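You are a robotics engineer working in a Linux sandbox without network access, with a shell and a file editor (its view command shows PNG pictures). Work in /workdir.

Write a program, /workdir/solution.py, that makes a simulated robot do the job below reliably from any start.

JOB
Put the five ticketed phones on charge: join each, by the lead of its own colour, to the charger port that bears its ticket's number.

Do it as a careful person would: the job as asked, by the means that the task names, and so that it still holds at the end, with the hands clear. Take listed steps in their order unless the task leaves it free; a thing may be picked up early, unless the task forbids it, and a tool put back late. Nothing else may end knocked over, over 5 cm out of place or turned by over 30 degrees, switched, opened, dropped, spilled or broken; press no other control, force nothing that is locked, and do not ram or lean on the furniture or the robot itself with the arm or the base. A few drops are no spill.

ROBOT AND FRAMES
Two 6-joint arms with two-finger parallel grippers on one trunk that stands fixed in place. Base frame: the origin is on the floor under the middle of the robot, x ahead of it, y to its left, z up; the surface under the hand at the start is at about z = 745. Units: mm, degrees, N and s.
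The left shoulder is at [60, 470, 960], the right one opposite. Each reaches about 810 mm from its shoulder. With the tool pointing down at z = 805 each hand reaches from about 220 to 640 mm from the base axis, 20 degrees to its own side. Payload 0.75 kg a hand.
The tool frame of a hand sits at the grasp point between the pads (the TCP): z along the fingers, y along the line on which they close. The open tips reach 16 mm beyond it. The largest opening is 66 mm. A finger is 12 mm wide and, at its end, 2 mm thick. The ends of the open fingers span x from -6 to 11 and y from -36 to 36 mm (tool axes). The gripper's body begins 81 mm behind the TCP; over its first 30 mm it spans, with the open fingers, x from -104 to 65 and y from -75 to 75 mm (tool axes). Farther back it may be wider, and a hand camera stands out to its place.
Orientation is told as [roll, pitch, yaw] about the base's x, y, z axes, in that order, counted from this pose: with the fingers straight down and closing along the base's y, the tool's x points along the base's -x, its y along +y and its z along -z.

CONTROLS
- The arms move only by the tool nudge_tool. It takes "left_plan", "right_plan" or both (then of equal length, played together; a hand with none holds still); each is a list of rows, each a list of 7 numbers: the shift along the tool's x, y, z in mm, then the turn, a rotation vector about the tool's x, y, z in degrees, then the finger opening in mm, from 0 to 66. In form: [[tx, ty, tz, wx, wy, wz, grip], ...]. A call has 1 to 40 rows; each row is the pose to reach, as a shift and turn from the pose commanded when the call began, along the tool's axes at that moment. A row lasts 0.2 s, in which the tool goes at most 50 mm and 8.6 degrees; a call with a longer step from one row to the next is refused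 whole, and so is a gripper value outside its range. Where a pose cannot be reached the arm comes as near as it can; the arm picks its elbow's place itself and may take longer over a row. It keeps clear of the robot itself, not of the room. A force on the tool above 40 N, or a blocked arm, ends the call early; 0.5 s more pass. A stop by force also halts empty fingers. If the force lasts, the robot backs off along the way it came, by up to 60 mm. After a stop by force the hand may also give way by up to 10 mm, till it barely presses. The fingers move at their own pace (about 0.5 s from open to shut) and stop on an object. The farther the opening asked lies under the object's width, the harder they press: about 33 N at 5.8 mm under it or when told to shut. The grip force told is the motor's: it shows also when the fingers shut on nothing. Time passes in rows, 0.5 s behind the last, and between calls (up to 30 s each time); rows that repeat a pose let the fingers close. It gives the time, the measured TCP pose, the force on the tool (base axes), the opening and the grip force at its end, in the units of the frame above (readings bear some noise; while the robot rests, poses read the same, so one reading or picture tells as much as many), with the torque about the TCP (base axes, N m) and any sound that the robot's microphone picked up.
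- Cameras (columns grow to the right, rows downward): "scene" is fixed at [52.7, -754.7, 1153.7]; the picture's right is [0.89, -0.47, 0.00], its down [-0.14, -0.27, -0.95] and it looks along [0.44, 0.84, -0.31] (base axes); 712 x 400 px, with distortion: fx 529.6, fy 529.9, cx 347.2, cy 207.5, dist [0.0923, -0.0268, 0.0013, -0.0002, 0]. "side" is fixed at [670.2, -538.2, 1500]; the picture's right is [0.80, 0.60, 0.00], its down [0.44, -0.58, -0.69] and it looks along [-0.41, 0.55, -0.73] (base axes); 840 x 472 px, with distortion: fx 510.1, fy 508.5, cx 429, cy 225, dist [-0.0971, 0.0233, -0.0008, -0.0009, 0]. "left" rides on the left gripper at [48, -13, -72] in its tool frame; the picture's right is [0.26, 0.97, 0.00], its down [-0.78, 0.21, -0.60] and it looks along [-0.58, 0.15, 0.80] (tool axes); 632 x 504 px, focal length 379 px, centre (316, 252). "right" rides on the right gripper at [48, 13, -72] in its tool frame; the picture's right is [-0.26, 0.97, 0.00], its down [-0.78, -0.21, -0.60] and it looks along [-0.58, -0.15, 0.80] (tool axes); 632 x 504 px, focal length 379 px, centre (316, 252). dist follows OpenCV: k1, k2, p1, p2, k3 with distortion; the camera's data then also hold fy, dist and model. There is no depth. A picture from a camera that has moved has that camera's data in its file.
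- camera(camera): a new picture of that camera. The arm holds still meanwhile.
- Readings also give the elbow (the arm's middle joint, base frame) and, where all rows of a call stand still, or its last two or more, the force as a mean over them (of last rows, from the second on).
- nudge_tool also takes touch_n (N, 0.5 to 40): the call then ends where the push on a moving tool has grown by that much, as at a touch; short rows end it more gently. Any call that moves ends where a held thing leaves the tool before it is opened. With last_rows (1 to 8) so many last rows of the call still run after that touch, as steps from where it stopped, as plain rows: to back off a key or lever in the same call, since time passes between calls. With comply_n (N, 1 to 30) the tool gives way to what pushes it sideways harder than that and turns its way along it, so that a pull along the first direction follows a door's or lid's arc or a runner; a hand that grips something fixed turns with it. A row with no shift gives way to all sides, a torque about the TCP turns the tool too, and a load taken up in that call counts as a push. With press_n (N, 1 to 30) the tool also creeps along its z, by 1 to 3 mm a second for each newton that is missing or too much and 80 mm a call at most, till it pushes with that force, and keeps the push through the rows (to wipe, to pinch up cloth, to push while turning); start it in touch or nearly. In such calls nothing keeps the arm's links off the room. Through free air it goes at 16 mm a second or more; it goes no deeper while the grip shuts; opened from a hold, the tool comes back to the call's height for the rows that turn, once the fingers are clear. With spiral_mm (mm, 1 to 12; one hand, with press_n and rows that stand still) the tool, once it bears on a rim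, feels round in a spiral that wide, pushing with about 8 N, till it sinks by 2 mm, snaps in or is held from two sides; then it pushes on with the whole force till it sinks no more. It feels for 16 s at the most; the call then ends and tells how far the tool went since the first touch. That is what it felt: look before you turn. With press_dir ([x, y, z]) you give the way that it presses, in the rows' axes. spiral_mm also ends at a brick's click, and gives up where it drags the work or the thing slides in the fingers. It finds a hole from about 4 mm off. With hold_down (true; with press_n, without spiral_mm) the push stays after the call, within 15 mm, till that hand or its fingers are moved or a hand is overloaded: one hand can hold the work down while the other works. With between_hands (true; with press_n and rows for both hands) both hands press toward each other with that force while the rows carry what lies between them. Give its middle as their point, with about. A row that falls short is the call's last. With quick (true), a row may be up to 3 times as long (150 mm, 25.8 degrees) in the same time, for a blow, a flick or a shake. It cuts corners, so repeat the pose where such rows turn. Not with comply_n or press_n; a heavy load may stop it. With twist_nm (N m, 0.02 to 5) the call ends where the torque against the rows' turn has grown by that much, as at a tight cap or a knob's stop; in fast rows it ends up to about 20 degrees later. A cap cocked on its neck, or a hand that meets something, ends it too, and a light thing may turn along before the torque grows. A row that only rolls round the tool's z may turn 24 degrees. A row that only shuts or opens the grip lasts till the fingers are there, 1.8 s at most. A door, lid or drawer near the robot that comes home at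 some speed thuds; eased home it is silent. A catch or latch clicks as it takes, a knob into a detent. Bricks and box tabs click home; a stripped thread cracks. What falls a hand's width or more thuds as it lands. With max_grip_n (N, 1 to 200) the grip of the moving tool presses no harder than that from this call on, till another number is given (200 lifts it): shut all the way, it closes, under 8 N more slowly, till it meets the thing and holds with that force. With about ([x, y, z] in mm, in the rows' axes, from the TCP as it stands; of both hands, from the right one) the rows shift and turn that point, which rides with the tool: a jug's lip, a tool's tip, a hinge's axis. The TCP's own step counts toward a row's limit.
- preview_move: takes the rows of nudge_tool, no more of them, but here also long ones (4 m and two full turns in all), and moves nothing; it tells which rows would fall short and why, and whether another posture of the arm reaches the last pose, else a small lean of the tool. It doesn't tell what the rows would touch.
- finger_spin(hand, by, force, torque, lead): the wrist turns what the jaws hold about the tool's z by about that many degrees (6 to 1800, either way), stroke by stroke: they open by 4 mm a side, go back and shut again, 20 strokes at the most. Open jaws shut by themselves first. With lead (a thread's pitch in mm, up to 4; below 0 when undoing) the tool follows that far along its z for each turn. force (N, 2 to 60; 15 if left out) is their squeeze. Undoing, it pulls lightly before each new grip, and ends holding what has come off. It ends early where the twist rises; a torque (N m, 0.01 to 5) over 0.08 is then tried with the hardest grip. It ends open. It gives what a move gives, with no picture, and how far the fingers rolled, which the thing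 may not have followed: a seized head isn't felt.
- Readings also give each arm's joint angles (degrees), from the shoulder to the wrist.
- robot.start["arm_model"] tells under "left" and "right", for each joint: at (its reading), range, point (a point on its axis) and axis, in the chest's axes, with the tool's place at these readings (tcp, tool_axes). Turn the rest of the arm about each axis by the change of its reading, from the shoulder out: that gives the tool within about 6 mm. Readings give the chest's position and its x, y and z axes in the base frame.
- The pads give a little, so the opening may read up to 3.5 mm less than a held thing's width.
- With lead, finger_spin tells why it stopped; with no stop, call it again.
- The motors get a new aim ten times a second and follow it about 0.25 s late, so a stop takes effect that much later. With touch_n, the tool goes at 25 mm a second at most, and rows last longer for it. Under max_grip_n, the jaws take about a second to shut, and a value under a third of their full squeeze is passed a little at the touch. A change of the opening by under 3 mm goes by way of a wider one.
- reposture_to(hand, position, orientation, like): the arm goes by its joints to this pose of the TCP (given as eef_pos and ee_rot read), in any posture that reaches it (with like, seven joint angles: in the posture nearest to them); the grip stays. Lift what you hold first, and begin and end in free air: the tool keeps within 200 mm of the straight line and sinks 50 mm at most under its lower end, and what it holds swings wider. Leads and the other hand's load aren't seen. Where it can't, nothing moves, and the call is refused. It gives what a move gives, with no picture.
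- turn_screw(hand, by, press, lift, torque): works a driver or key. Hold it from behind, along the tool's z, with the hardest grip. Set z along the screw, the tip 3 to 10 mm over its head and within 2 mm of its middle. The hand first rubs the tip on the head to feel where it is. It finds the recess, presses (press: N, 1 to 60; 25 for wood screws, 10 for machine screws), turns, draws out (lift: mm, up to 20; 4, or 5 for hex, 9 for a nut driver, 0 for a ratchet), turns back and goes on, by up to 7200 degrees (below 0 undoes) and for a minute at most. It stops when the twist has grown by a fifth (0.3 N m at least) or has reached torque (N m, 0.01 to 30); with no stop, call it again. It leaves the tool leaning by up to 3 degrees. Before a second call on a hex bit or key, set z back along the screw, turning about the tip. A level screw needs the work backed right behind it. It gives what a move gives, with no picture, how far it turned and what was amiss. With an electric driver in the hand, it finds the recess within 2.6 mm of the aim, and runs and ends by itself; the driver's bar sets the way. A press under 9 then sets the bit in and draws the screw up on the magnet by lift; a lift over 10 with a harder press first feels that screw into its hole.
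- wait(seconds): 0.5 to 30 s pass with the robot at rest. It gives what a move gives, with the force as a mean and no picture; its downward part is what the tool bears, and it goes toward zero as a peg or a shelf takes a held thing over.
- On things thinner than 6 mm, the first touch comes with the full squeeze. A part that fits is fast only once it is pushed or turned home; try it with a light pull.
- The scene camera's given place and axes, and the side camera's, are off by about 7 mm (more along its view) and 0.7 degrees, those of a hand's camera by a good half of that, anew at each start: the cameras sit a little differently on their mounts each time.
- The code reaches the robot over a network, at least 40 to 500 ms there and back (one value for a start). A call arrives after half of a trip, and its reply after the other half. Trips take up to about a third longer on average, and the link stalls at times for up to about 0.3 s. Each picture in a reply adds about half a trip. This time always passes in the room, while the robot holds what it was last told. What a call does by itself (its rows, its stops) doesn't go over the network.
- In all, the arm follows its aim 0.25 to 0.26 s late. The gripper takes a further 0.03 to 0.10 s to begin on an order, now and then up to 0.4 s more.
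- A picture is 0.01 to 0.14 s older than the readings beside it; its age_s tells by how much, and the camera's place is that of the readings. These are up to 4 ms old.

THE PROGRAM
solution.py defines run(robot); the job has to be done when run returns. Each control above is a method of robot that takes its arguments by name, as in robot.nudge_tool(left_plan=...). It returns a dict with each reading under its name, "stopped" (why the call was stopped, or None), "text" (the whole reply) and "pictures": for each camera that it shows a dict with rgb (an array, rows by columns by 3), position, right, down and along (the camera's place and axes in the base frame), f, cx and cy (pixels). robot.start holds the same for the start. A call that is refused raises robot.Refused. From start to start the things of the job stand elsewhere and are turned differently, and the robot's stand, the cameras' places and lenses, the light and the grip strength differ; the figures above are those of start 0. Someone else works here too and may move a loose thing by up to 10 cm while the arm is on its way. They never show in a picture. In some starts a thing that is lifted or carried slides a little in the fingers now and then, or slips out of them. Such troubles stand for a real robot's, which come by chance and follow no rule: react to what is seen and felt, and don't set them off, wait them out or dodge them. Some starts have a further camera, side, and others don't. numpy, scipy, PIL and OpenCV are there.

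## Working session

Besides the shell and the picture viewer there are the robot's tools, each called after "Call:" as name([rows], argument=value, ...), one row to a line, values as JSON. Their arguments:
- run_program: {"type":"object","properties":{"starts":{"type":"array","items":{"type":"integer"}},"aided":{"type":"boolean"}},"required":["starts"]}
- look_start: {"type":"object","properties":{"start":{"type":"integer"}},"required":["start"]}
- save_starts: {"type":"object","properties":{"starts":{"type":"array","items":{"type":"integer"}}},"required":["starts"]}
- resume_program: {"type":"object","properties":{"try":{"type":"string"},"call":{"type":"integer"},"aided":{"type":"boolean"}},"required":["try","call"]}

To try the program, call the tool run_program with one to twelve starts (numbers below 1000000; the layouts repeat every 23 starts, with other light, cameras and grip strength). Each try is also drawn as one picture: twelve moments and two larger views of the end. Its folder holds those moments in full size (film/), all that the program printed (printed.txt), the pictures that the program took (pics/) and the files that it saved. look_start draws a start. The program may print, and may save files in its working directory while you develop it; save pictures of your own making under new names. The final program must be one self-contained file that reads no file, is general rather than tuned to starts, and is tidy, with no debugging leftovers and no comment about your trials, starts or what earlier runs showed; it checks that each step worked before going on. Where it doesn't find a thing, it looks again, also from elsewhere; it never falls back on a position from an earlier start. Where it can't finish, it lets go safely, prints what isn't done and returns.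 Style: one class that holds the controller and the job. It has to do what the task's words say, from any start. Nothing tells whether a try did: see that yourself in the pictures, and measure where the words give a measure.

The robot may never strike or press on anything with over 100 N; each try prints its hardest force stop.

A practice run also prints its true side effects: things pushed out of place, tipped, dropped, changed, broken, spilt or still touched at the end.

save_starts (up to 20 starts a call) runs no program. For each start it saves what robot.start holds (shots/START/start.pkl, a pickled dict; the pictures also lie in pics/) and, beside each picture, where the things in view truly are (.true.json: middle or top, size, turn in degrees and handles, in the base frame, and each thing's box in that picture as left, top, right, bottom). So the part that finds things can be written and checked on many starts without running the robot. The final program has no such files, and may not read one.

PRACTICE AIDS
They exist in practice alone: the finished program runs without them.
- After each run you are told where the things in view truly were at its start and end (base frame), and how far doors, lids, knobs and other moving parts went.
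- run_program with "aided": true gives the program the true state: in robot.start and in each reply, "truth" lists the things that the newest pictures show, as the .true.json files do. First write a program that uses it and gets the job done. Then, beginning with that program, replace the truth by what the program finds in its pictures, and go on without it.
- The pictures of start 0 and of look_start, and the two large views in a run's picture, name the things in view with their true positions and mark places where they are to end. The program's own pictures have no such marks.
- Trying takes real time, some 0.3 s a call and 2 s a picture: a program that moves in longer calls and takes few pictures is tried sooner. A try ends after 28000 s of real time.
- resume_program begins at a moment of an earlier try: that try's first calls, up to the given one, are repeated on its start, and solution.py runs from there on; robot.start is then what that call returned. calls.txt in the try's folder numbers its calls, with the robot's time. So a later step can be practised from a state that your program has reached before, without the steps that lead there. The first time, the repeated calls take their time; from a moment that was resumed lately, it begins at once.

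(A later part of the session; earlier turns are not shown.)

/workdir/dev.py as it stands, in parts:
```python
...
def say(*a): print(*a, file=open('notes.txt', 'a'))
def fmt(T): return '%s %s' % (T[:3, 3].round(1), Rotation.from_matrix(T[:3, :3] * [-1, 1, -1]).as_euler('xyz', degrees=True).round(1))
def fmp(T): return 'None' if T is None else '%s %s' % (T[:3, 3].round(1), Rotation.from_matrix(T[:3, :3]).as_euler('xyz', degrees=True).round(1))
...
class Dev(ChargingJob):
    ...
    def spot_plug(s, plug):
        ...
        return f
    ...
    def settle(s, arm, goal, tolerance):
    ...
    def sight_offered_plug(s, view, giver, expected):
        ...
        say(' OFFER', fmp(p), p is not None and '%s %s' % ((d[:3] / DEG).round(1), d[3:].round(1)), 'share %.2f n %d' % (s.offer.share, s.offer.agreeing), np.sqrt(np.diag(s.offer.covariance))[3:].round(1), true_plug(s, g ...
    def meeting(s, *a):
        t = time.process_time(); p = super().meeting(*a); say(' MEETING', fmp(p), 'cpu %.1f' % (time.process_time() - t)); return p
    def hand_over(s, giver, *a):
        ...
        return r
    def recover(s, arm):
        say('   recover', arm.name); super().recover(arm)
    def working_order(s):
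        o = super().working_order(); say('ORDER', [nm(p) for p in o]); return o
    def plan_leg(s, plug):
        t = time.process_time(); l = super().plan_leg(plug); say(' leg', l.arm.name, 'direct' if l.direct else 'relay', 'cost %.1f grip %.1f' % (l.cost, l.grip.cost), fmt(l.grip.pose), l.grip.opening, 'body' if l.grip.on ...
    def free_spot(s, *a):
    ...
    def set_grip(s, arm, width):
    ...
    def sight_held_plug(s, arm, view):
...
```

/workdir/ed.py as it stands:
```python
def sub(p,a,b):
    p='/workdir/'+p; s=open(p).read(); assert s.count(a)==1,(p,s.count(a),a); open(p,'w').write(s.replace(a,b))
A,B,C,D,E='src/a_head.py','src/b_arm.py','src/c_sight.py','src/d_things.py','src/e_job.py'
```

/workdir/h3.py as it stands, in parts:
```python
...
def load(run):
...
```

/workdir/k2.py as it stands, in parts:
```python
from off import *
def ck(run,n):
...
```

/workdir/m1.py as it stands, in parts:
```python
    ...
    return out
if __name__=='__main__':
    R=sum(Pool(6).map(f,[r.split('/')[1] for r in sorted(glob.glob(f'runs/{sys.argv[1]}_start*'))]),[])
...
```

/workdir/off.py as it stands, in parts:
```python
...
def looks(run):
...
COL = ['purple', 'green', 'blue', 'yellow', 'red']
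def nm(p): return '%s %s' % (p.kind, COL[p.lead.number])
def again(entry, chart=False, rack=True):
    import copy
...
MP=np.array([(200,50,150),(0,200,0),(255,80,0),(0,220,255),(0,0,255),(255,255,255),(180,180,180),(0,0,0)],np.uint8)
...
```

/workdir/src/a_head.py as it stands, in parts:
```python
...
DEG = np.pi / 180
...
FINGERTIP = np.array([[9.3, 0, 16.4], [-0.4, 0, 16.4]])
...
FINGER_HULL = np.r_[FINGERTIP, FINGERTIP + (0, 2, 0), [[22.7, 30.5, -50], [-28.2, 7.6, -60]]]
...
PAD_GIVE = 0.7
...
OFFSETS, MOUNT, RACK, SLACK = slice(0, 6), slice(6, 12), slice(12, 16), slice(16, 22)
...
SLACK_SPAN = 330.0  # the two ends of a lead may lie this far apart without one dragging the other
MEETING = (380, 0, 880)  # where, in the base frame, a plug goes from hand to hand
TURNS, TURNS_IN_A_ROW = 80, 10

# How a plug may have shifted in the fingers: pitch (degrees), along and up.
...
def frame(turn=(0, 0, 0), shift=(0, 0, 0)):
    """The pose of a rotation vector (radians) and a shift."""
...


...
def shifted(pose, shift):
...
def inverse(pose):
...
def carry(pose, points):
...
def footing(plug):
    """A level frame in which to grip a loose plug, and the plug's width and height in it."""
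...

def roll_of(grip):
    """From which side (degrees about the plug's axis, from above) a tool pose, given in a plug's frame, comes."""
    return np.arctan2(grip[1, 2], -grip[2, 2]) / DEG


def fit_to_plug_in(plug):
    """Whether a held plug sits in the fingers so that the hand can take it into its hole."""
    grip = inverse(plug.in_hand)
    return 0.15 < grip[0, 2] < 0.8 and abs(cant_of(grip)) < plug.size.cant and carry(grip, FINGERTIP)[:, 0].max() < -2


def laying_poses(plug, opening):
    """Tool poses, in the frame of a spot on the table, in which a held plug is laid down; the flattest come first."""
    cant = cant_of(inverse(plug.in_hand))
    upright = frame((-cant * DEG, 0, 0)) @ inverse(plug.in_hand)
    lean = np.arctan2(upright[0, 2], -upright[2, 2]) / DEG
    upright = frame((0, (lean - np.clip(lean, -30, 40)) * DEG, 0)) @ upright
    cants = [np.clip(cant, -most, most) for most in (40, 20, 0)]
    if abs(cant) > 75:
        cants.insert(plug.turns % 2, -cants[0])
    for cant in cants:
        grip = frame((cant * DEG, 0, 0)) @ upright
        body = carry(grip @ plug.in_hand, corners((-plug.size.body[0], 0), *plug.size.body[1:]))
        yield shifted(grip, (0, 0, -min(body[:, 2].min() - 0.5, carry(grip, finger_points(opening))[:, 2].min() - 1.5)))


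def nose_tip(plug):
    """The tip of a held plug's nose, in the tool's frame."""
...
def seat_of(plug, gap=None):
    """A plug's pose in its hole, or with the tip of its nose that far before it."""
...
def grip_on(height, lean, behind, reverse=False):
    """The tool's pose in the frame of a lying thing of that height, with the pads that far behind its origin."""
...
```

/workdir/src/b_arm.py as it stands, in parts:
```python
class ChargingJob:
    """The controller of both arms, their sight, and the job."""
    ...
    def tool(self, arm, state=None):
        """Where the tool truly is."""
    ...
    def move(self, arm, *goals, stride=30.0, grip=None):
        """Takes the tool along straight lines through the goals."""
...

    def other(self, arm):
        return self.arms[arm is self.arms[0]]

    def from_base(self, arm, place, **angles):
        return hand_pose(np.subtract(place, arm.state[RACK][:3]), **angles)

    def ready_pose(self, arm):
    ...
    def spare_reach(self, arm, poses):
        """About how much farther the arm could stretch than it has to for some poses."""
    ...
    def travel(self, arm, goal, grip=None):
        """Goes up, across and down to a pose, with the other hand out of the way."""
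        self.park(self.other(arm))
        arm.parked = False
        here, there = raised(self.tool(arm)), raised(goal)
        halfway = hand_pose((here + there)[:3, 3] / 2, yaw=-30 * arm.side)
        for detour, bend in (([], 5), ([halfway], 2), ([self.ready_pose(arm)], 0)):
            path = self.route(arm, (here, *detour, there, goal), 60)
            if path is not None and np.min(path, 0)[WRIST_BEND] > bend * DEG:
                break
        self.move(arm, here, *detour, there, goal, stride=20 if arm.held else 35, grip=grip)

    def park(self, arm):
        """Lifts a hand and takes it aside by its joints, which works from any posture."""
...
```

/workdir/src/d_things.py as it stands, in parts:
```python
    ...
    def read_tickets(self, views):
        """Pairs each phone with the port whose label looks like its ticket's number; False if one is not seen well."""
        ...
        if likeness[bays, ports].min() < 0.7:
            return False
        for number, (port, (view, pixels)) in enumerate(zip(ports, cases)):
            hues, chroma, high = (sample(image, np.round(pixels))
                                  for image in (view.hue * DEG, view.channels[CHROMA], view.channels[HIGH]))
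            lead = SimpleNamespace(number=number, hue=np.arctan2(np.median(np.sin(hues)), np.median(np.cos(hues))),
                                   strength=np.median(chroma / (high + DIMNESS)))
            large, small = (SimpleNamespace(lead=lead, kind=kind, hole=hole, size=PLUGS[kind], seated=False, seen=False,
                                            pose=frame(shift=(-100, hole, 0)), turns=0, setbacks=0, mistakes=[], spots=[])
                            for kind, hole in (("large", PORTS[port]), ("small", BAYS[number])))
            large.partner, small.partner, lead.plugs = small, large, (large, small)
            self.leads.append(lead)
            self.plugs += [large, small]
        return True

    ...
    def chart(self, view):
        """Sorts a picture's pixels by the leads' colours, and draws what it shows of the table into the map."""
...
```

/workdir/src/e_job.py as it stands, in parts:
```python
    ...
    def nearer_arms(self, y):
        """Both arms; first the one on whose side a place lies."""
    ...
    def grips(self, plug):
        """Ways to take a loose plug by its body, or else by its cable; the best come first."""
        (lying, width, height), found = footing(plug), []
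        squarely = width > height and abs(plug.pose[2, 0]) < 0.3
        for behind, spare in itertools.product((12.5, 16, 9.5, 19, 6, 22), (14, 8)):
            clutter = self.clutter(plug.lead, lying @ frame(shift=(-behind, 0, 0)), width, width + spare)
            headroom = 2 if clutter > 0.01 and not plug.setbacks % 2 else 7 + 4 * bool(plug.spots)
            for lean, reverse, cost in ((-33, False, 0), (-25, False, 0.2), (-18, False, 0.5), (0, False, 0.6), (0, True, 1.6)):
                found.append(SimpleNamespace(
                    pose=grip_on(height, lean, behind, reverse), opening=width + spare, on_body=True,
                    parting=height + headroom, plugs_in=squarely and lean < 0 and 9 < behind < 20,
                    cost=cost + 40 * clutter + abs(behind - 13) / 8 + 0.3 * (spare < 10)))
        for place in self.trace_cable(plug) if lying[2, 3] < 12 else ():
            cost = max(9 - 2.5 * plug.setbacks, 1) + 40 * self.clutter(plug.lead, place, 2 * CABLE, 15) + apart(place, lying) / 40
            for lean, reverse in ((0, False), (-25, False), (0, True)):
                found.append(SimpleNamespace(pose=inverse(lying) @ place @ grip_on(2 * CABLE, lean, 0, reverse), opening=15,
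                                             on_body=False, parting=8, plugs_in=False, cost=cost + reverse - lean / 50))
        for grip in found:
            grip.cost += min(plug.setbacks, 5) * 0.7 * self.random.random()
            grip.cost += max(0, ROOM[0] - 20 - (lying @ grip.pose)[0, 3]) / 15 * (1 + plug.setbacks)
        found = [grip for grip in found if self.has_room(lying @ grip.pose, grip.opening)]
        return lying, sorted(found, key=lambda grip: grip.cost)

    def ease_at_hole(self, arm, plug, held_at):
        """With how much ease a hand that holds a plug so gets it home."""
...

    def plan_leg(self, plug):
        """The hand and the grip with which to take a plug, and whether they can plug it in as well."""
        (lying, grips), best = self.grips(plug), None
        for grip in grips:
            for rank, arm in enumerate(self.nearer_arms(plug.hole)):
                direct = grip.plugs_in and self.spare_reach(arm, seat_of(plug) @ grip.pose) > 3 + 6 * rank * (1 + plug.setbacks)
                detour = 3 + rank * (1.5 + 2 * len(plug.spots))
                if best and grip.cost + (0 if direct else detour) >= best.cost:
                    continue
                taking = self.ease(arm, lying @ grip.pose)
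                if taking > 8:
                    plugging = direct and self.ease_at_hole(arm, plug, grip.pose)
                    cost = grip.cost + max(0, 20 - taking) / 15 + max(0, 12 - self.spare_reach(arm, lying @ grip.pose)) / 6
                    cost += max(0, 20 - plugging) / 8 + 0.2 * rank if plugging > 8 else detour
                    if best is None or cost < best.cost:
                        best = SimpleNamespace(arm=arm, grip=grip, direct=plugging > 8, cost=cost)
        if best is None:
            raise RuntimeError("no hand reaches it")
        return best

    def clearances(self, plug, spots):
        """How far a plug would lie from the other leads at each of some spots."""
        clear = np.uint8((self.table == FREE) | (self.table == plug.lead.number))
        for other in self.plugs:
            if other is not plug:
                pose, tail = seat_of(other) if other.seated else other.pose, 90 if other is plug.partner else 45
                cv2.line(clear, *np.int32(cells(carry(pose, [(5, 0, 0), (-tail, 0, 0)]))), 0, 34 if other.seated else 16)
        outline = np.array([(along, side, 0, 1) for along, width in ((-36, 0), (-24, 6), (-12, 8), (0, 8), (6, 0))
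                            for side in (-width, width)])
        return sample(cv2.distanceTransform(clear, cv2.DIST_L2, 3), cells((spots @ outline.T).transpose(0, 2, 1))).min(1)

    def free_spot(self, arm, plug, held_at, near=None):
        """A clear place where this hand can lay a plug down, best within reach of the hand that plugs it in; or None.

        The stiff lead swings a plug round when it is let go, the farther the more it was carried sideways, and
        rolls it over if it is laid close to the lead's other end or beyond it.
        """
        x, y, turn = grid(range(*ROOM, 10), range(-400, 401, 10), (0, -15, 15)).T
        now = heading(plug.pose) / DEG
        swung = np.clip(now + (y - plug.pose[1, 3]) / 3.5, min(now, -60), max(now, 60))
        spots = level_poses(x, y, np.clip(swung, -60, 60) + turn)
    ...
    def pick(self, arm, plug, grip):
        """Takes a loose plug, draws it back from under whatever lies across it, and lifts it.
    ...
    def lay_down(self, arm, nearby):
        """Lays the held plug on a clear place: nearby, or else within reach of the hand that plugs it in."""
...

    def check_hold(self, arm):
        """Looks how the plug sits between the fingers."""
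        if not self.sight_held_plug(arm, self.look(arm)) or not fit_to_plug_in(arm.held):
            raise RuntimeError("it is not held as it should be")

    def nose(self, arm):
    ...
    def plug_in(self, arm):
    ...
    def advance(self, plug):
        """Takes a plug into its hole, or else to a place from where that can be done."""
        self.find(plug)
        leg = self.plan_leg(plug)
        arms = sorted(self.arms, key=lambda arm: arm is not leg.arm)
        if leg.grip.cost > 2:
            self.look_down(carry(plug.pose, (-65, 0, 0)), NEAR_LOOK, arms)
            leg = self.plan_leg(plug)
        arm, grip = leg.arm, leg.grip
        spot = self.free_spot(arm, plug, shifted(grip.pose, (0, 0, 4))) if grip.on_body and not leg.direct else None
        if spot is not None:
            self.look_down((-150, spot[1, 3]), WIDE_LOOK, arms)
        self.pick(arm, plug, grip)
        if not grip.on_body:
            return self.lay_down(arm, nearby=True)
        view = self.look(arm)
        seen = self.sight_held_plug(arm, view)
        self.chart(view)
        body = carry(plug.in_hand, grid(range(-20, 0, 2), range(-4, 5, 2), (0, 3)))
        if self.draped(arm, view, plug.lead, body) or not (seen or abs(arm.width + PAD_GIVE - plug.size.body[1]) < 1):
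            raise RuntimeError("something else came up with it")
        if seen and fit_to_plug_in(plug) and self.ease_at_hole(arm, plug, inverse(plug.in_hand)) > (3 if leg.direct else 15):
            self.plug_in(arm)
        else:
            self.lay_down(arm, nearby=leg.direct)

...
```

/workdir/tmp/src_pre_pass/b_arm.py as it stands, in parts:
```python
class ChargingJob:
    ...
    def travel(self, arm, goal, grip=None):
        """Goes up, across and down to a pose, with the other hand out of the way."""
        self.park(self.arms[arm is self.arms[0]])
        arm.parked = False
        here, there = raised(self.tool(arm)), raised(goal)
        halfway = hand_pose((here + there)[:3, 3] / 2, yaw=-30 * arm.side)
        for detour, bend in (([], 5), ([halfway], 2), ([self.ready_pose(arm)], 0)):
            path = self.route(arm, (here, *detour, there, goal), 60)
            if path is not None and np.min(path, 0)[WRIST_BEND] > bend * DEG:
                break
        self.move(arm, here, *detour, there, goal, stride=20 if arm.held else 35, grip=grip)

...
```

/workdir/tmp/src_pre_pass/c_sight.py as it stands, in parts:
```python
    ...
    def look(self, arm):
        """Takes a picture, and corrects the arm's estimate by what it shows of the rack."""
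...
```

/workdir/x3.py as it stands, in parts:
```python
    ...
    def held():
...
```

View /workdir/tmp/m.png

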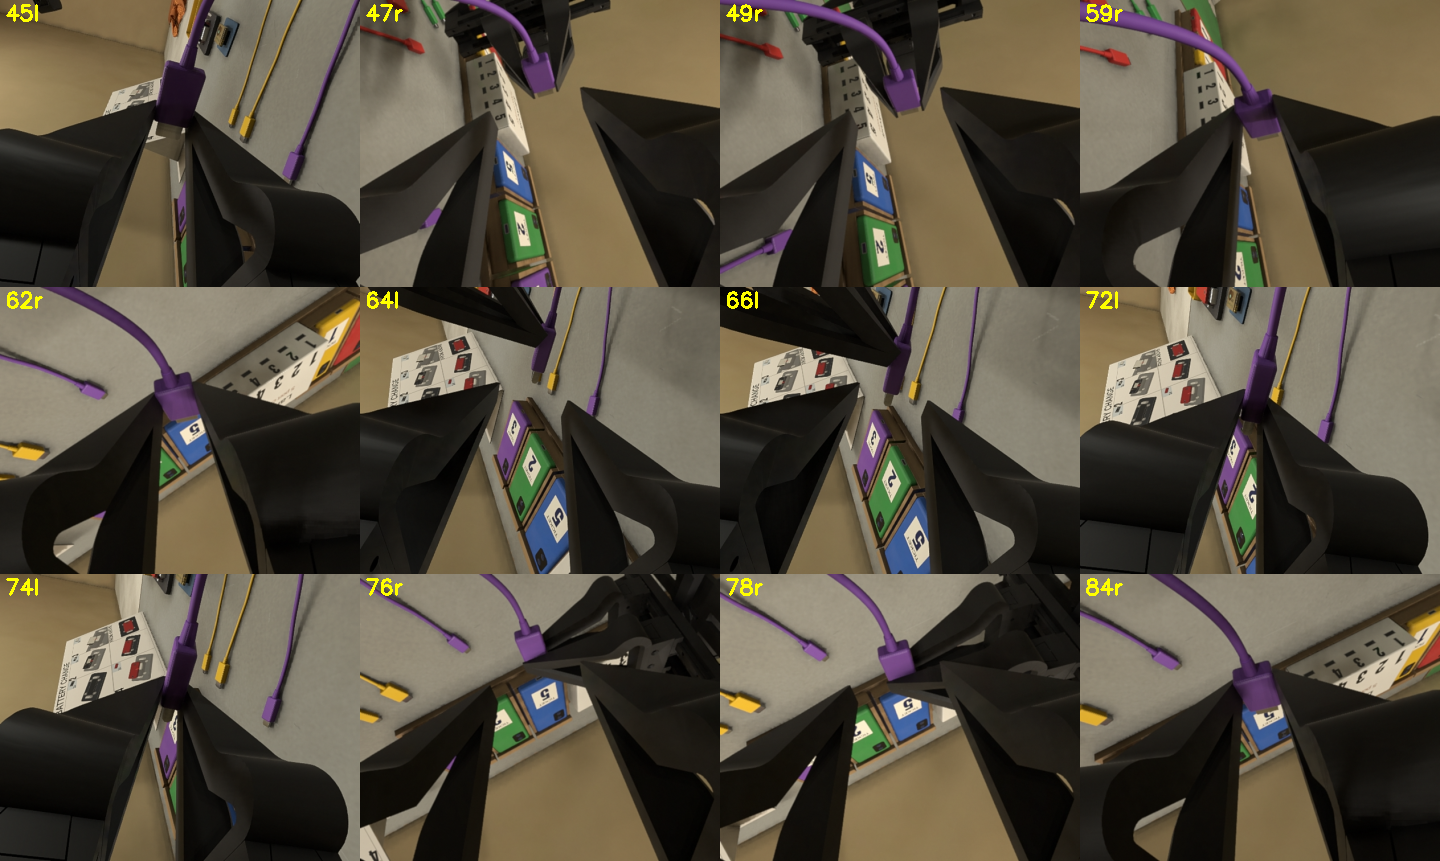

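```bash
cd /workdir && cp tmp/src_pre_pass/*.py src/ && python - <<'E'
from ed import *
import re
s=open('dev.py').read()
s=re.sub(r"    def sight_offered_plug.*?return p\n","",s,count=1,flags=re.S)
s=s.replace("'direct' if l.direct else 'relay'","l.way")
open('dev.py','w').write(s)
sub(B,'''    def from_base(self, arm, place, **angles):''','''    def other(self, arm):
        return self.arms[arm is self.arms[0]]

    def from_base(self, arm, place, **angles):''')
sub(B,'self.park(self.arms[arm is self.arms[0]])','self.park(self.other(arm))')
sub(B,'(([], 5), ([halfway], 2), ([self.ready_pose(arm)], 0))','(([], 12), ([halfway], 8), ([], 5), ([halfway], 2), ([self.ready_pose(arm)], 0))')
sub(A,'TURNS, TURNS_IN_A_ROW','MEETING = (380, 0, 880)  # where, in the base frame, a plug goes from hand to hand\nFRONT_LEAN, REAR_LEAN = 12, -33  # how a hand leans (degrees) that holds a plug by its front, and by its rear\nTURNS, TURNS_IN_A_ROW')
sub(A,'''def fit_to_plug_in(plug):''','''def roll_of(grip):
    """From which side (radians about the plug's axis, from above) a tool pose, given in a plug's frame, comes."""
    return np.arctan2(grip[1, 2], -grip[2, 2])


def covered_by(grip):
    """From where to where along a plug the ends of the fingers cover it."""
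    along = carry(grip, np.linspace(FINGERTIP, FINGER_HULL[4:], 5)[:2].reshape(-1, 3))[:, 0]
    return along.min(), along.max()


def second_grip(plug, at_front):
    """How a second hand can take a held plug, 3 mm clear of the first; or None.

    It takes the front across the plug's thickness, or the rear across its width, as is needed to plug it in.
    """
    (_, width, height), (rear, front) = plug.size.body, covered_by(inverse(plug.in_hand))
    if at_front:
        grip = frame((90 * DEG, 0, 0)) @ grip_on(width, FRONT_LEAN, 1)
        shift = max(front + 3 - covered_by(grip)[0], 0)
    else:
        grip = grip_on(height + 1, REAR_LEAN, 18)
        shift = min(rear - 3 - covered_by(grip)[1], 3)
    return shifted(grip, (shift, 0, 0)) if abs(shift) <= 3 else None


def fit_to_plug_in(plug):''')
sub(E,'''        for behind, spare in itertools.product((12.5, 16, 9.5, 19, 6, 22), (14, 8)):''','''        for behind, spare in itertools.product((12.5, 16, 9.5, 19, 6, 22, 1), (14, 8)):''')
sub(E,'''            for lean, reverse, cost in ((-33, False, 0), (-25, False, 0.2), (-18, False, 0.5), (0, False, 0.6), (0, True, 1.6)):
                found.append(SimpleNamespace(
                    pose=grip_on(height, lean, behind, reverse), opening=width + spare, on_body=True,
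                    parting=height + headroom, plugs_in=squarely and lean < 0 and 9 < behind < 20,
                    cost=cost + 40 * clutter + abs(behind - 13) / 8 + 0.3 * (spare < 10)))
''','''            leans = ((-33, 0), (-25, 0.2), (-18, 0.5)) if behind > 5 else ((FRONT_LEAN, 0),)
            for lean, cost, reverse in [(*each, False) for each in leans] + [(0, 0.6, False), (0, 1.6, True)]:
                found.append(SimpleNamespace(
                    pose=grip_on(height, lean, behind, reverse), opening=width + spare, on_body=True,
                    parting=height + headroom, plugs_in=squarely and lean < 0 and 9 < behind < 20,
                    cost=cost + 40 * clutter + abs(behind - 13) / 8 * (behind > 5) + 0.3 * (spare < 10)))
''')
s=open(E).read()
a=s.index('    def plan_leg'); b=s.index('    def clearances')
s=s[:a]+'''    def plan_leg(self, plug):
        """The hand and the grip with which to take a plug, and the way on from there.

        It is plugged in directly, after it has gone from hand to hand once or there and back, or else laid down again.
        """
        (lying, grips), best = self.grips(plug), None
        on_edge = not any(grip.plugs_in for grip in grips) and footing(plug)[1] < footing(plug)[2]
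        for grip, (rank, arm) in itertools.product(grips, enumerate(self.nearer_arms(plug.hole))):
            rear, front = covered_by(grip.pose)
            ways = {"laid down": 4 + 2 * on_edge + rank * (1.5 + 2 * len(plug.spots))}
            if grip.on_body and (rear > -10 if rank else front < -11):
                ways["passed"] = (1.5 if rank else 3) + 1.5 * plug.fumbles
            if grip.plugs_in and self.spare_reach(arm, seat_of(plug) @ grip.pose) > 3 + 6 * rank * (1 + plug.setbacks):
                ways["direct"] = 0.2 * rank + 1.5 * plug.misjudged
            if best and grip.cost + min(ways.values()) >= best.cost:
                continue
            taking = self.ease(arm, lying @ grip.pose)
            if taking > 8:
                if "direct" in ways:
                    plugging = self.ease_at_hole(arm, plug, grip.pose)
                    ways["direct"] += max(0, 20 - plugging) / 8 if plugging > 8 else np.inf
                way = min(ways, key=ways.get)
                cost = grip.cost + ways[way] + max(0, 20 - taking) / 15 + max(0, 12 - self.spare_reach(arm, lying @ grip.pose)) / 6
                if best is None or cost < best.cost:
                    best = SimpleNamespace(arm=arm, grip=grip, way=way, cost=cost)
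        if best is None:
            raise RuntimeError("no hand reaches it")
        return best

    def plan_pass(self, giver, at_front):
        """The poses of both hands, the giver's first, in which the other takes the held plug in the air; or None."""
        plug, best, most = giver.held, None, 12
        given, taken = inverse(plug.in_hand), second_grip(plug, at_front)
        if taken is None:
            return None
        between = (giver.side * (roll_of(taken) - roll_of(given)) - 70 * DEG) % np.pi + 70 * DEG
        given, taken = (frame((turn - roll_of(grip), 0, 0)) @ grip for grip, turn in ((given, -giver.side * between), (taken, 0)))
        x, y, z = np.subtract(MEETING, giver.state[RACK][:3])
        y = np.clip(y, plug.partner.hole - 200, plug.partner.hole + 200) if plug.partner.seated else y
        for yaw, roll in itertools.product((0, 20, -20), range(20, 100, 15)):
            pose = frame((0, 0, yaw * DEG * giver.side), (x, y, z)) @ frame((roll * DEG * giver.side, 0, 0))
            ease = self.ease(giver, pose @ given) if between - roll * DEG < 105 * DEG else 0
            if ease > most:
                ease = min(ease, self.ease(self.other(giver), pose @ taken))
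            if ease > most:
                best, most = (pose @ given, pose @ taken), ease
            if most > 25:
                break
        return best

'''+s[b:]
s=s.replace('''    def check_hold(self, arm):''','''    def hand_over(self, giver, given, taken, width):
        """Passes the held plug to the other hand, which takes it across that width."""
        plug, taker = giver.held, self.other(giver)
        plug.fumbles += 1
        grip = inverse(given @ plug.in_hand) @ taken
        self.travel(giver, given)
        if not self.sight_held_plug(giver, self.look(giver)):
            raise RuntimeError("it is not held as it should be")
        goal, taker.parked = self.tool(giver) @ plug.in_hand @ grip, False
        self.move(taker, goal @ frame(shift=(0, 0, -40)), grip=width + 16)
        self.look(taker)
        self.move(taker, goal @ frame(shift=(0, 0, -15)), stride=8)
        self.settle(taker, goal @ frame(shift=(0, 0, -15)), (1.5, 2, 2, 2))
        self.settle(taker, goal, (1.5, 2, 2, 2))
        self.set_grip(taker, 0)
        if abs(taker.width + PAD_GIVE - width) > 1.5:
            raise RuntimeError("the other hand did not get hold of it")
        self.set_grip(giver, giver.width + 10)
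        giver.held, taker.held, plug.in_hand = None, plug, inverse(grip)
        self.move(giver, self.tool(giver) @ frame(shift=(0, 0, -45)), stride=10)
        self.park(giver)
        if not self.sight_held_plug(taker, self.look(taker)):
            raise RuntimeError("it is not held as it should be")
        plug.fumbles -= 1

    def check_hold(self, arm):''')
s=s.replace("if grip.on_body and not leg.direct else None",'if grip.on_body and leg.way == "laid down" else None')
a=s.index('        if seen and fit_to_plug_in(plug) and self.ease_at_hole'); b=s.index('    def recover')
s=s[:a]+'''        for _ in range(4 * seen):
            nearer = arm is self.nearer_arms(plug.hole)[0]
            if fit_to_plug_in(plug) and self.ease_at_hole(arm, plug, inverse(plug.in_hand)) > (3 if nearer or leg.way == "direct" else 15):
                return self.plug_in(arm)
            poses = self.plan_pass(arm, nearer)
            if poses is None:
                break
            self.hand_over(arm, *poses, plug.size.body[1 + nearer])
            arm = self.other(arm)
        plug.misjudged += leg.way == "direct"
        plug.fumbles += leg.way == "passed"
        self.lay_down(arm, nearby=leg.way == "direct")

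'''+s[b:]
open(E,'w').write(s)
sub(D,'turns=0, setbacks=0,','turns=0, setbacks=0, fumbles=0, misjudged=0,')
s=open('dev.py').read()
s=s.replace("""    def meeting(s, *a):
        t = time.process_time(); p = super().meeting(*a); say(' MEETING', fmp(p), 'cpu %.1f' % (time.process_time() - t)); return p""","""    def plan_pass(s, giver, front):
        t = time.process_time(); p = super().plan_pass(giver, front); say(' MEETING', front, np.round(covered_by(inverse(giver.held.in_hand)), 1), p and (fmt(p[0]), fmt(p[1])), 'cpu %.1f' % (time.process_time() - t)); return p""")
open('dev.py','w').write(s)
E
cat > p3.py <<'E'
from k2 import *
for lean,b,h in ((12,1,8),(0,1,8),(12,1,16),(0,1,16),(-33,12.5,8),(-33,16,8),(-33,19,8),(-18,16,8),(-18,19,8),(0,19,8),(0,22,8),(-33,16,16),(-33,19,16),(-33,18,9),(-33,6,8)): print(lean,b,h,np.round(covered_by(grip_on(h,lean,b)),1))
print('rev',np.round(covered_by(grip_on(8,0,1,True)),1),np.round(covered_by(grip_on(8,0,19,True)),1))
j=ck('018_start22',sorted(int(f[-8:-4]) for f in glob.glob('runs/018_start22/ck*.pkl'))[1])
p=j.plugs[0]
for giver in j.arms[:1]:
  for anchor in (None,375,-305):
    p.partner.seated=anchor is not None; p.partner.hole=(anchor or 0)-57
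    for name,g,front in (('flat front',grip_on(8,12,1),False),('flat front0',grip_on(8,0,1),False),('flat rev',grip_on(8,0,0,True),False),('edge front',frame((90*DEG,0,0))@grip_on(16,12,1),False),('edge front0',frame((90*DEG,0,0))@grip_on(16,0,1),False),('edge rev',frame((90*DEG,0,0))@grip_on(16,0,0,True),False),('edge rear',frame((90*DEG,0,0))@grip_on(16,-33,19),True),('flat rear',grip_on(8,-33,19),True),('flat rear0',grip_on(8,0,22),True),('flat rearrev',grip_on(8,0,22,True),True)):
        p.in_hand=inverse(g); giver.held=p; t=time.process_time(); r=j.plan_pass(giver,front)
        f=lambda T: Rotation.from_matrix(T[:3, :3] * [-1, 1, -1]).as_euler('xyz', degrees=True).round()
        print(giver.name,anchor,name,second_grip(p,front) is not None and second_grip(p,front)[:3,3], r and (f(r[0]),round(j.ease(giver,r[0])),f(r[1]),round(j.ease(j.other(giver),r[1]))),'%.1f'%(time.process_time()-t))
E
python p3.py
```

```text
12 1 8 [-6.7 13.5]
0 1 8 [-9.6 10.4]
12 1 16 [-7.6 12.7]
0 1 16 [-9.6 10.4]
-33 12.5 8 [-28.4  -8.4]
-33 16 8 [-31.9 -11.9]
-33 19 8 [-34.9 -14.9]
-18 16 8 [-28.8 -10.5]
-18 19 8 [-31.8 -13.5]
0 19 8 [-27.6  -7.6]
0 22 8 [-30.6 -10.6]
-33 16 16 [-29.3  -9.3]
-33 19 16 [-32.3 -12.3]
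-33 18 9 [-33.6 -13.6]
-33 6 8 [-21.9  -1.9]
rev [-12.4   7.6] [-30.4 -10.4]
left None flat front [-19.61   0.    15.94] (array([-100.,   -2.,    8.]), 38, array([ 82.,  -5., -13.]), 29) 0.5
left None flat front0 [-21.92   0.    15.94] (array([-100.,    0.,   20.]), 31, array([ 82.,  -5., -13.]), 29) 0.5
left None flat rev [-23.62   0.    15.94] None 0.8
left None edge front [-19.85   0.    15.94] (array([-70.,   4., -11.]), 51, array([ 23., -31., -13.]), 36) 0.2
left None edge front0 [-21.92   0.    15.94] (array([-70.,   0.,   0.]), 41, array([ 23., -31., -13.]), 36) 0.2
left None edge rev [-23.62   0.    15.94] (array([ 70.,   0., 180.]), 51, array([ 23., -31., -13.]), 36) 0.3
left None edge rear [ 4.85 -9.77  0.  ] (array([-98.,   5.,  13.]), 36, array([80.,  2., -8.]), 35) 0.5
left None flat rear [ 4.85 -9.77  0.  ] (array([-29., -30.,  15.]), 32, array([65.,  5., 11.]), 49) 0.3
left None flat rear0 [ 4.86 -9.77  0.  ] (array([-70.,   0.,   0.]), 40, array([20., 11.,  4.]), 64) 0.2
left None flat rearrev [ 4.85 -9.77  0.  ] (array([ 70.,   0., 180.]), 51, array([20., 11.,  4.]), 64) 0.2
left 375 flat front [-19.61   0.    15.94] (array([-85.,   1.,   8.]), 44, array([ 94.,   3., -13.]), 26) 0.5
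left 375 flat front0 [-21.92   0.    15.94] (array([-85.,   0.,  20.]), 36, array([ 94.,   3., -13.]), 26) 0.6
left 375 flat rev [-23.62   0.    15.94] None 0.7
left 375 edge front [-19.85   0.    15.94] (array([-56.,   7., -10.]), 56, array([ 40., -26., -20.]), 38) 0.2
left 375 edge front0 [-21.92   0.    15.94] (array([-55.,   0.,   0.]), 47, array([ 40., -26., -20.]), 38) 0.2
left 375 edge rev [-23.62   0.    15.94] (array([ 55.,   0., 180.]), 53, array([ 40., -26., -20.]), 38) 0.4
left 375 edge rear [ 4.85 -9.77  0.  ] (array([-98.,   5.,  33.]), 31, array([80.,  2., 12.]), 45) 0.2
left 375 flat rear [ 4.85 -9.77  0.  ] (array([-12., -32.,   6.]), 33, array([80.,  2., 12.]), 45) 0.5
left 375 flat rear0 [ 4.86 -9.77  0.  ] (array([-25.,   0.,   0.]), 48, array([65.,  5., 11.]), 48) 0.3
left 375 flat rearrev [ 4.85 -9.77  0.  ] (array([ 40.,   0., 160.]), 61, array([ 51.,   8., -11.]), 35) 1.3
left -305 flat front [-19.61   0.    15.94] (array([-100.,   -2.,    8.]), 35, array([ 82.,  -5., -13.]), 33) 0.4
left -305 flat front0 [-21.92   0.    15.94] (array([-100.,    0.,   20.]), 27, array([ 82.,  -5., -13.]), 33) 0.5
left -305 flat rev [-23.62   0.    15.94] (array([ 85.,   0., 180.]), 56, array([ 94.,   3., -33.]), 24) 0.8
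left -305 edge front [-19.85   0.    15.94] (array([-70.,   4., -11.]), 50, array([ 23., -31., -13.]), 25) 0.2
left -305 edge front0 [-21.92   0.    15.94] (array([-70.,   0.,   0.]), 38, array([ 23., -31., -13.]), 25) 0.2
left -305 edge rev [-23.62   0.    15.94] (array([ 70.,   0., 180.]), 41, array([ 23., -31., -13.]), 25) 0.3
left -305 edge rear [ 4.85 -9.77  0.  ] (array([-98.,   5.,  13.]), 33, array([80.,  2., -8.]), 39) 0.5
left -305 flat rear [ 4.85 -9.77  0.  ] (array([-29., -30.,  15.]), 44, array([65.,  5., 11.]), 51) 0.3
left -305 flat rear0 [ 4.86 -9.77  0.  ] (array([-70.,   0.,   0.]), 37, array([20., 11.,  4.]), 63) 0.1
left -305 flat rearrev [ 4.85 -9.77  0.  ] (array([ 70.,   0., 180.]), 40, array([20., 11.,  4.]), 63) 0.2
```

```bash
cd /workdir && python - <<'E'
from ed import *
s=open(A).read()
a=s.index('def second_grip'); b=s.index('def fit_to_plug_in')
s=s[:a]+'''def second_grip(plug, at_front):
    """How a second hand can take a held plug, clear of the first; or None.

    It takes the front across the plug's thickness, or the rear across its width, as is needed to plug it in.
    """
    (_, width, height), (rear, front) = plug.size.body, covered_by(inverse(plug.in_hand))
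    grip = frame((90 * DEG, 0, 0)) @ grip_on(width, FRONT_LEAN, 1) if at_front else grip_on(height + 1, REAR_LEAN, 18)
    gap = covered_by(grip)[0] - front if at_front else rear - covered_by(grip)[1]
    return shifted(grip, (np.clip(5 - gap, -2.5, 2.5) * (1 if at_front else -1), 0, 0)) if gap > -1 else None


'''+s[b:]
s=s.replace('MEETING = (380, 0, 880)','MEETING = (380, 0, 890)')
open(A,'w').write(s)
s=open(E).read()
a=s.index('    def hand_over'); b=s.index('    def check_hold')
s=s[:a]+'''    def hand_over(self, giver, given, taken, width):
        """Passes the held plug to the other hand, which takes it across that width."""
        plug, taker = giver.held, self.other(giver)
        grip = inverse(given @ plug.in_hand) @ taken
        self.travel(giver, given)
        self.check_hold(giver)
        goal, taker.parked = self.tool(giver) @ plug.in_hand @ grip, False
        try:
            self.move(taker, goal @ frame(shift=(0, 0, -40)), grip=width + 16)
            self.look(taker)
            self.move(taker, goal @ frame(shift=(0, 0, -14)), stride=8)
            for before in (14, 0):
                self.settle(taker, goal @ frame(shift=(0, 0, -before)), (1.5, 2, 2, 2))
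            self.set_grip(taker, 0)
            if abs(taker.width + PAD_GIVE - width) > 1.5:
                raise RuntimeError("the other hand did not get hold of it")
            giver.held, taker.held = None, plug
            plug.in_hand = inverse(grip) @ frame((np.pi * round(roll_of(grip) / np.pi), 0, 0))
        finally:
            idle = taker if giver.held else giver
            self.set_grip(idle, min(idle.width + 10, 66))
            self.move(idle, self.tool(idle) @ frame(shift=(0, 0, -45)), stride=10)
            self.park(idle)
        self.check_hold(taker)

'''+s[b:]
s=s.replace('''        if not self.sight_held_plug(arm, self.look(arm)) or not fit_to_plug_in(arm.held):
            raise RuntimeError("it is not held as it should be")
''','''        if not self.sight_held_plug(arm, self.look(arm)) or (to_plug_in and not fit_to_plug_in(arm.held)):
            raise RuntimeError("it is not held as it should be")
''').replace('def check_hold(self, arm):','def check_hold(self, arm, to_plug_in=True):').replace('self.check_hold(giver)','self.check_hold(giver, to_plug_in=False)').replace('self.check_hold(taker)','self.check_hold(taker, to_plug_in=False)')
s=s.replace('''        self.pick(arm, plug, grip)
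        if not grip.on_body:''','''        plug.ways.append(leg.way)
        self.pick(arm, plug, grip)
        if not grip.on_body:''')
s=s.replace('''        plug.misjudged += leg.way == "direct"
        plug.fumbles += leg.way == "passed"
''','')
s=s.replace('''            ways = {"laid down": 4 + 2 * on_edge + rank * (1.5 + 2 * len(plug.spots))}''','''            ways = {"laid down": 4 + 2 * on_edge + rank * (1.5 + 2 * len(plug.spots))}''')
s=s.replace('''(1.5 if rank else 3) + 1.5 * plug.fumbles''','''(1.5 if rank else 3) + plug.ways.count("passed")''')
s=s.replace('''0.2 * rank + 1.5 * plug.misjudged''','''0.2 * rank + plug.ways.count("direct")''')
open(E,'w').write(s)
sub(D,'fumbles=0, misjudged=0,','ways=[],')
E
cat > q1.py <<'E'
from off import *
import os
runs=[f'017_start{s}' for s in range(11)]+[f'018_start{s}' for s in range(11,23)]
from k2 import ck
ims=[]
disk=cv2.getStructuringElement(cv2.MORPH_ELLIPSE,(21,21))
for run in runs:
    j=ck(run,sorted(int(f[-8:-4]) for f in glob.glob(f'runs/{run}/ck*.pkl'))[0])
    T=j.table; out=[]
    N=np.zeros((5,5),int)
    for lo in range(5):
        br=cv2.morphologyEx(np.uint8(T==lo),cv2.MORPH_CLOSE,disk)>0
        for up in range(5):
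            if up!=lo: N[up,lo]=np.sum(br&(T==up))
    for a in range(5):
        for b in range(a):
            if N[a,b]+N[b,a]>0: out.append('%s/%s %d:%d'%(COL[a],COL[b],N[a,b],N[b,a]))
    print(run,out,[nm(p) for p in j.working_order()][::2])
    if out:
        im=MP[T][::-1,::-1].copy(); cv2.putText(im,run,(5,20),0,.7,(255,255,255),2); ims.append(im[:400])
while len(ims)%2: ims.append(0*ims[0])
cv2.imwrite('tmp/m.png',np.vstack([np.hstack(ims[i:i+2]) for i in range(0,min(len(ims),8),2)]))
cv2.imwrite('tmp/m2.png',np.vstack([np.hstack(ims[i:i+2]) for i in range(8,len(ims),2)]))
E
python q1.py
```

```text
017_start0 ['yellow/purple 0:9'] ['large red', 'small green', 'large yellow', 'large purple', 'small blue']
017_start1 ['red/purple 0:18'] ['large red', 'small green', 'large yellow', 'large purple', 'small blue']
017_start2 [] ['large red', 'small green', 'large yellow', 'small purple', 'small blue']
017_start3 ['blue/green 10:19'] ['small blue', 'large red', 'small purple', 'small green', 'large yellow']
017_start4 [] ['large red', 'small green', 'large yellow', 'large purple', 'large blue']
017_start5 [] ['small green', 'large yellow', 'large red', 'small purple', 'small blue']
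017_start6 ['blue/green 171:0', 'yellow/purple 0:3', 'red/green 0:7'] ['small blue', 'large red', 'small purple', 'small green', 'large yellow']
017_start7 ['blue/green 0:7'] ['large red', 'small green', 'large yellow', 'large purple', 'small blue']
017_start8 ['red/green 0:4', 'red/yellow 0:1'] ['large red', 'small green', 'large yellow', 'large purple', 'small blue']
017_start9 [] ['large red', 'large purple', 'small green', 'small blue', 'large yellow']
017_start10 [] ['small blue', 'large red', 'small purple', 'small green', 'large yellow']
018_start11 [] ['large red', 'small purple', 'small green', 'small blue', 'large yellow']
018_start12 ['blue/green 8:0'] ['large red', 'small green', 'large yellow', 'small purple', 'small blue']
018_start13 [] ['small green', 'large yellow', 'large red', 'small purple', 'small blue']
018_start14 [] ['small blue', 'large red', 'small green', 'large yellow', 'small purple']
018_start15 ['yellow/purple 0:13'] ['large red', 'small green', 'large yellow', 'small purple', 'small blue']
018_start16 [] ['small green', 'large red', 'large yellow', 'small purple', 'small blue']
018_start17 ['yellow/green 1:0', 'red/green 11:0'] ['large red', 'small purple', 'small green', 'small blue', 'large yellow']
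018_start18 [] ['large red', 'small green', 'large yellow', 'large purple', 'small blue']
018_start19 [] ['large red', 'small green', 'large yellow', 'large purple', 'small blue']
018_start20 ['red/green 4:8'] ['large red', 'small green', 'large yellow', 'large purple', 'small blue']
018_start21 [] ['small blue', 'large red', 'small purple', 'small green', 'large yellow']
018_start22 ['blue/green 193:0'] ['large red', 'small green', 'large yellow', 'small purple', 'small blue']Traceback (most recent call last):
  File "/workdir/q1.py", line 22, in <module>
    cv2.imwrite('tmp/m.png',np.vstack([np.hstack(ims[i:i+2]) for i in range(0,min(len(ims),8),2)]))
                            ~~~~~~~~~^^^^^^^^^^^^^^^^^^^^^^^^^^^^^^^^^^^^^^^^^^^^^^^^^^^^^^^^^^^^^
    return _nx.concatenate(arrs, 0, dtype=dtype, casting=casting)
           ~~~~~~~~~~~~~~~^^^^^^^^^^^^^^^^^^^^^^^^^^^^^^^^^^^^^^^
ValueError: all the input array dimensions except for the concatenation axis must match exactly, but along dimension 1, the array at index 0 has size 2240 and the array at index 3 has size 1880
```

View /workdir/tmp/m.png

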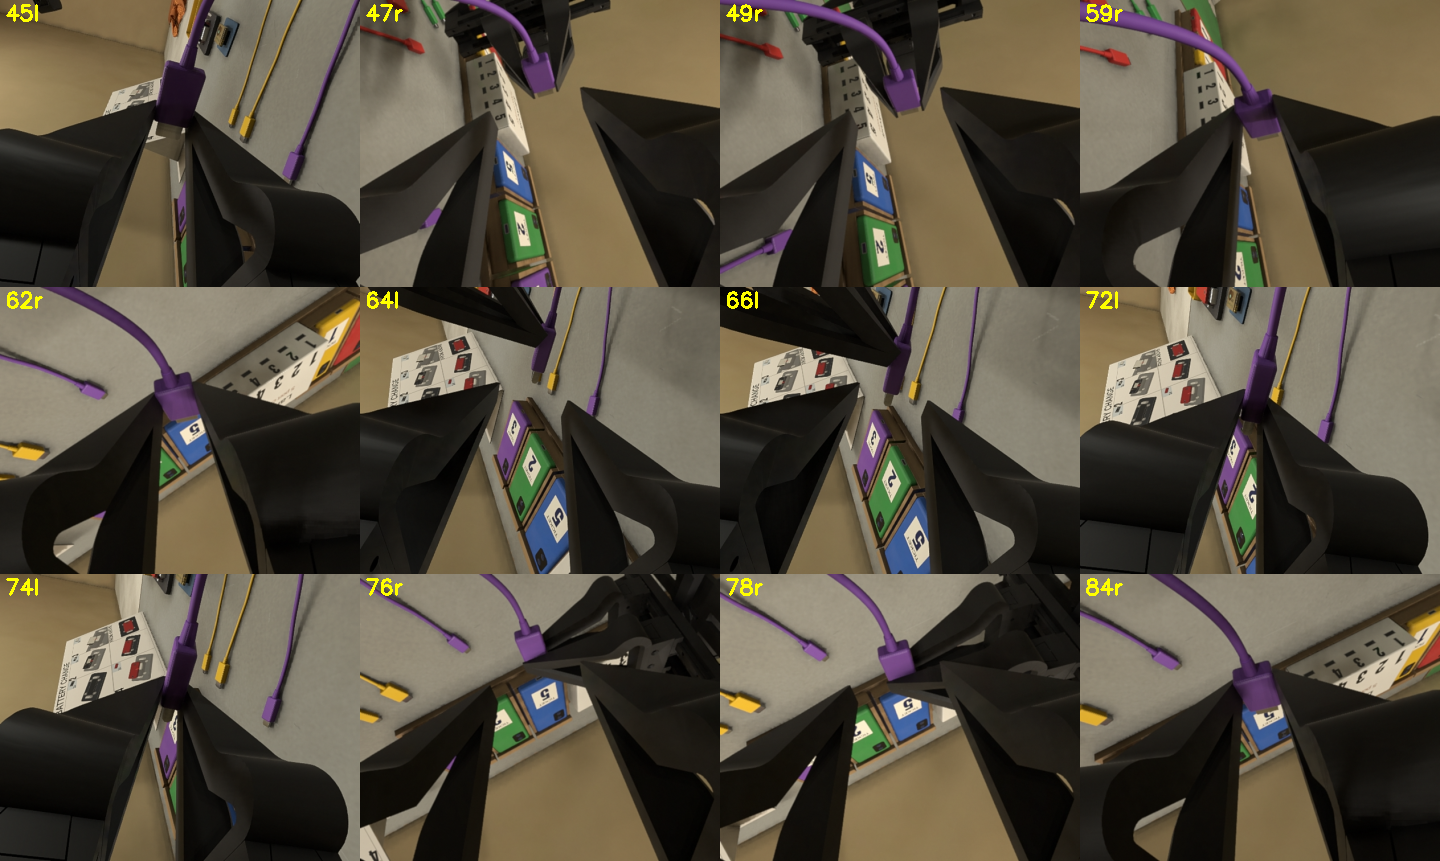

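```bash
cd /workdir && cat > q0.py <<'E'
# cache the survey's maps (each view) for all layouts
from off import *
from multiprocessing import Pool
runs=[f'017_start{s}' for s in range(11)]+[f'018_start{s}' for s in range(11,23)]
def one(run):
    L=looks(run); ns=sorted(L); first=[n for n in ns if not L[n][0][2]['plugs']]; views=[]
    for n in first:
        job,arm,v=again(L[n]); views.append(v)
    views=[v for v in views if v.rack_points]; job.read_tickets(views)
    for v in views: job.chart(v)
    for p in job.plugs:
        f=job.spot_plug(p)
        if f and f.merit>.6: p.pose,p.seen=f.pose,True
    for plug in job.plugs: plug.side = 1 if plug.pose[1, 3] > plug.partner.pose[1, 3] else -1
    job.views=[SimpleNamespace(table=v.table,loose=v.loose,camera=v.camera,focal=v.focal,centre=v.centre,path=v.path) for v in views]
    pickle.dump(job.__dict__,open(f'tmp/survey_{run[9:]}.pkl','wb'))
if __name__=='__main__':
    with Pool(8) as p: p.map(one,runs)
E
OMP_NUM_THREADS=1 python q0.py; cat > q1.py <<'E'
from off import *
def sv(s):
    j=ChargingJob.__new__(ChargingJob); j.__dict__.update(pickle.load(open(f'tmp/survey_{s}.pkl','rb'))); return j
if __name__=='__main__':
    ims=[]
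    for s in map(int,sys.argv[1:]):
        j=sv(s); im=MP[j.table][::-1,::-1].copy(); cv2.putText(im,str(s),(5,20),0,.7,(255,255,255),2); ims.append(im[:400])
    cv2.imwrite('tmp/m.png',np.vstack([np.hstack(ims[i:i+2]) for i in range(0,len(ims),2)]))
E
python q1.py 0 2 4 12 15 16 19 20
```

```text
(no output)
```

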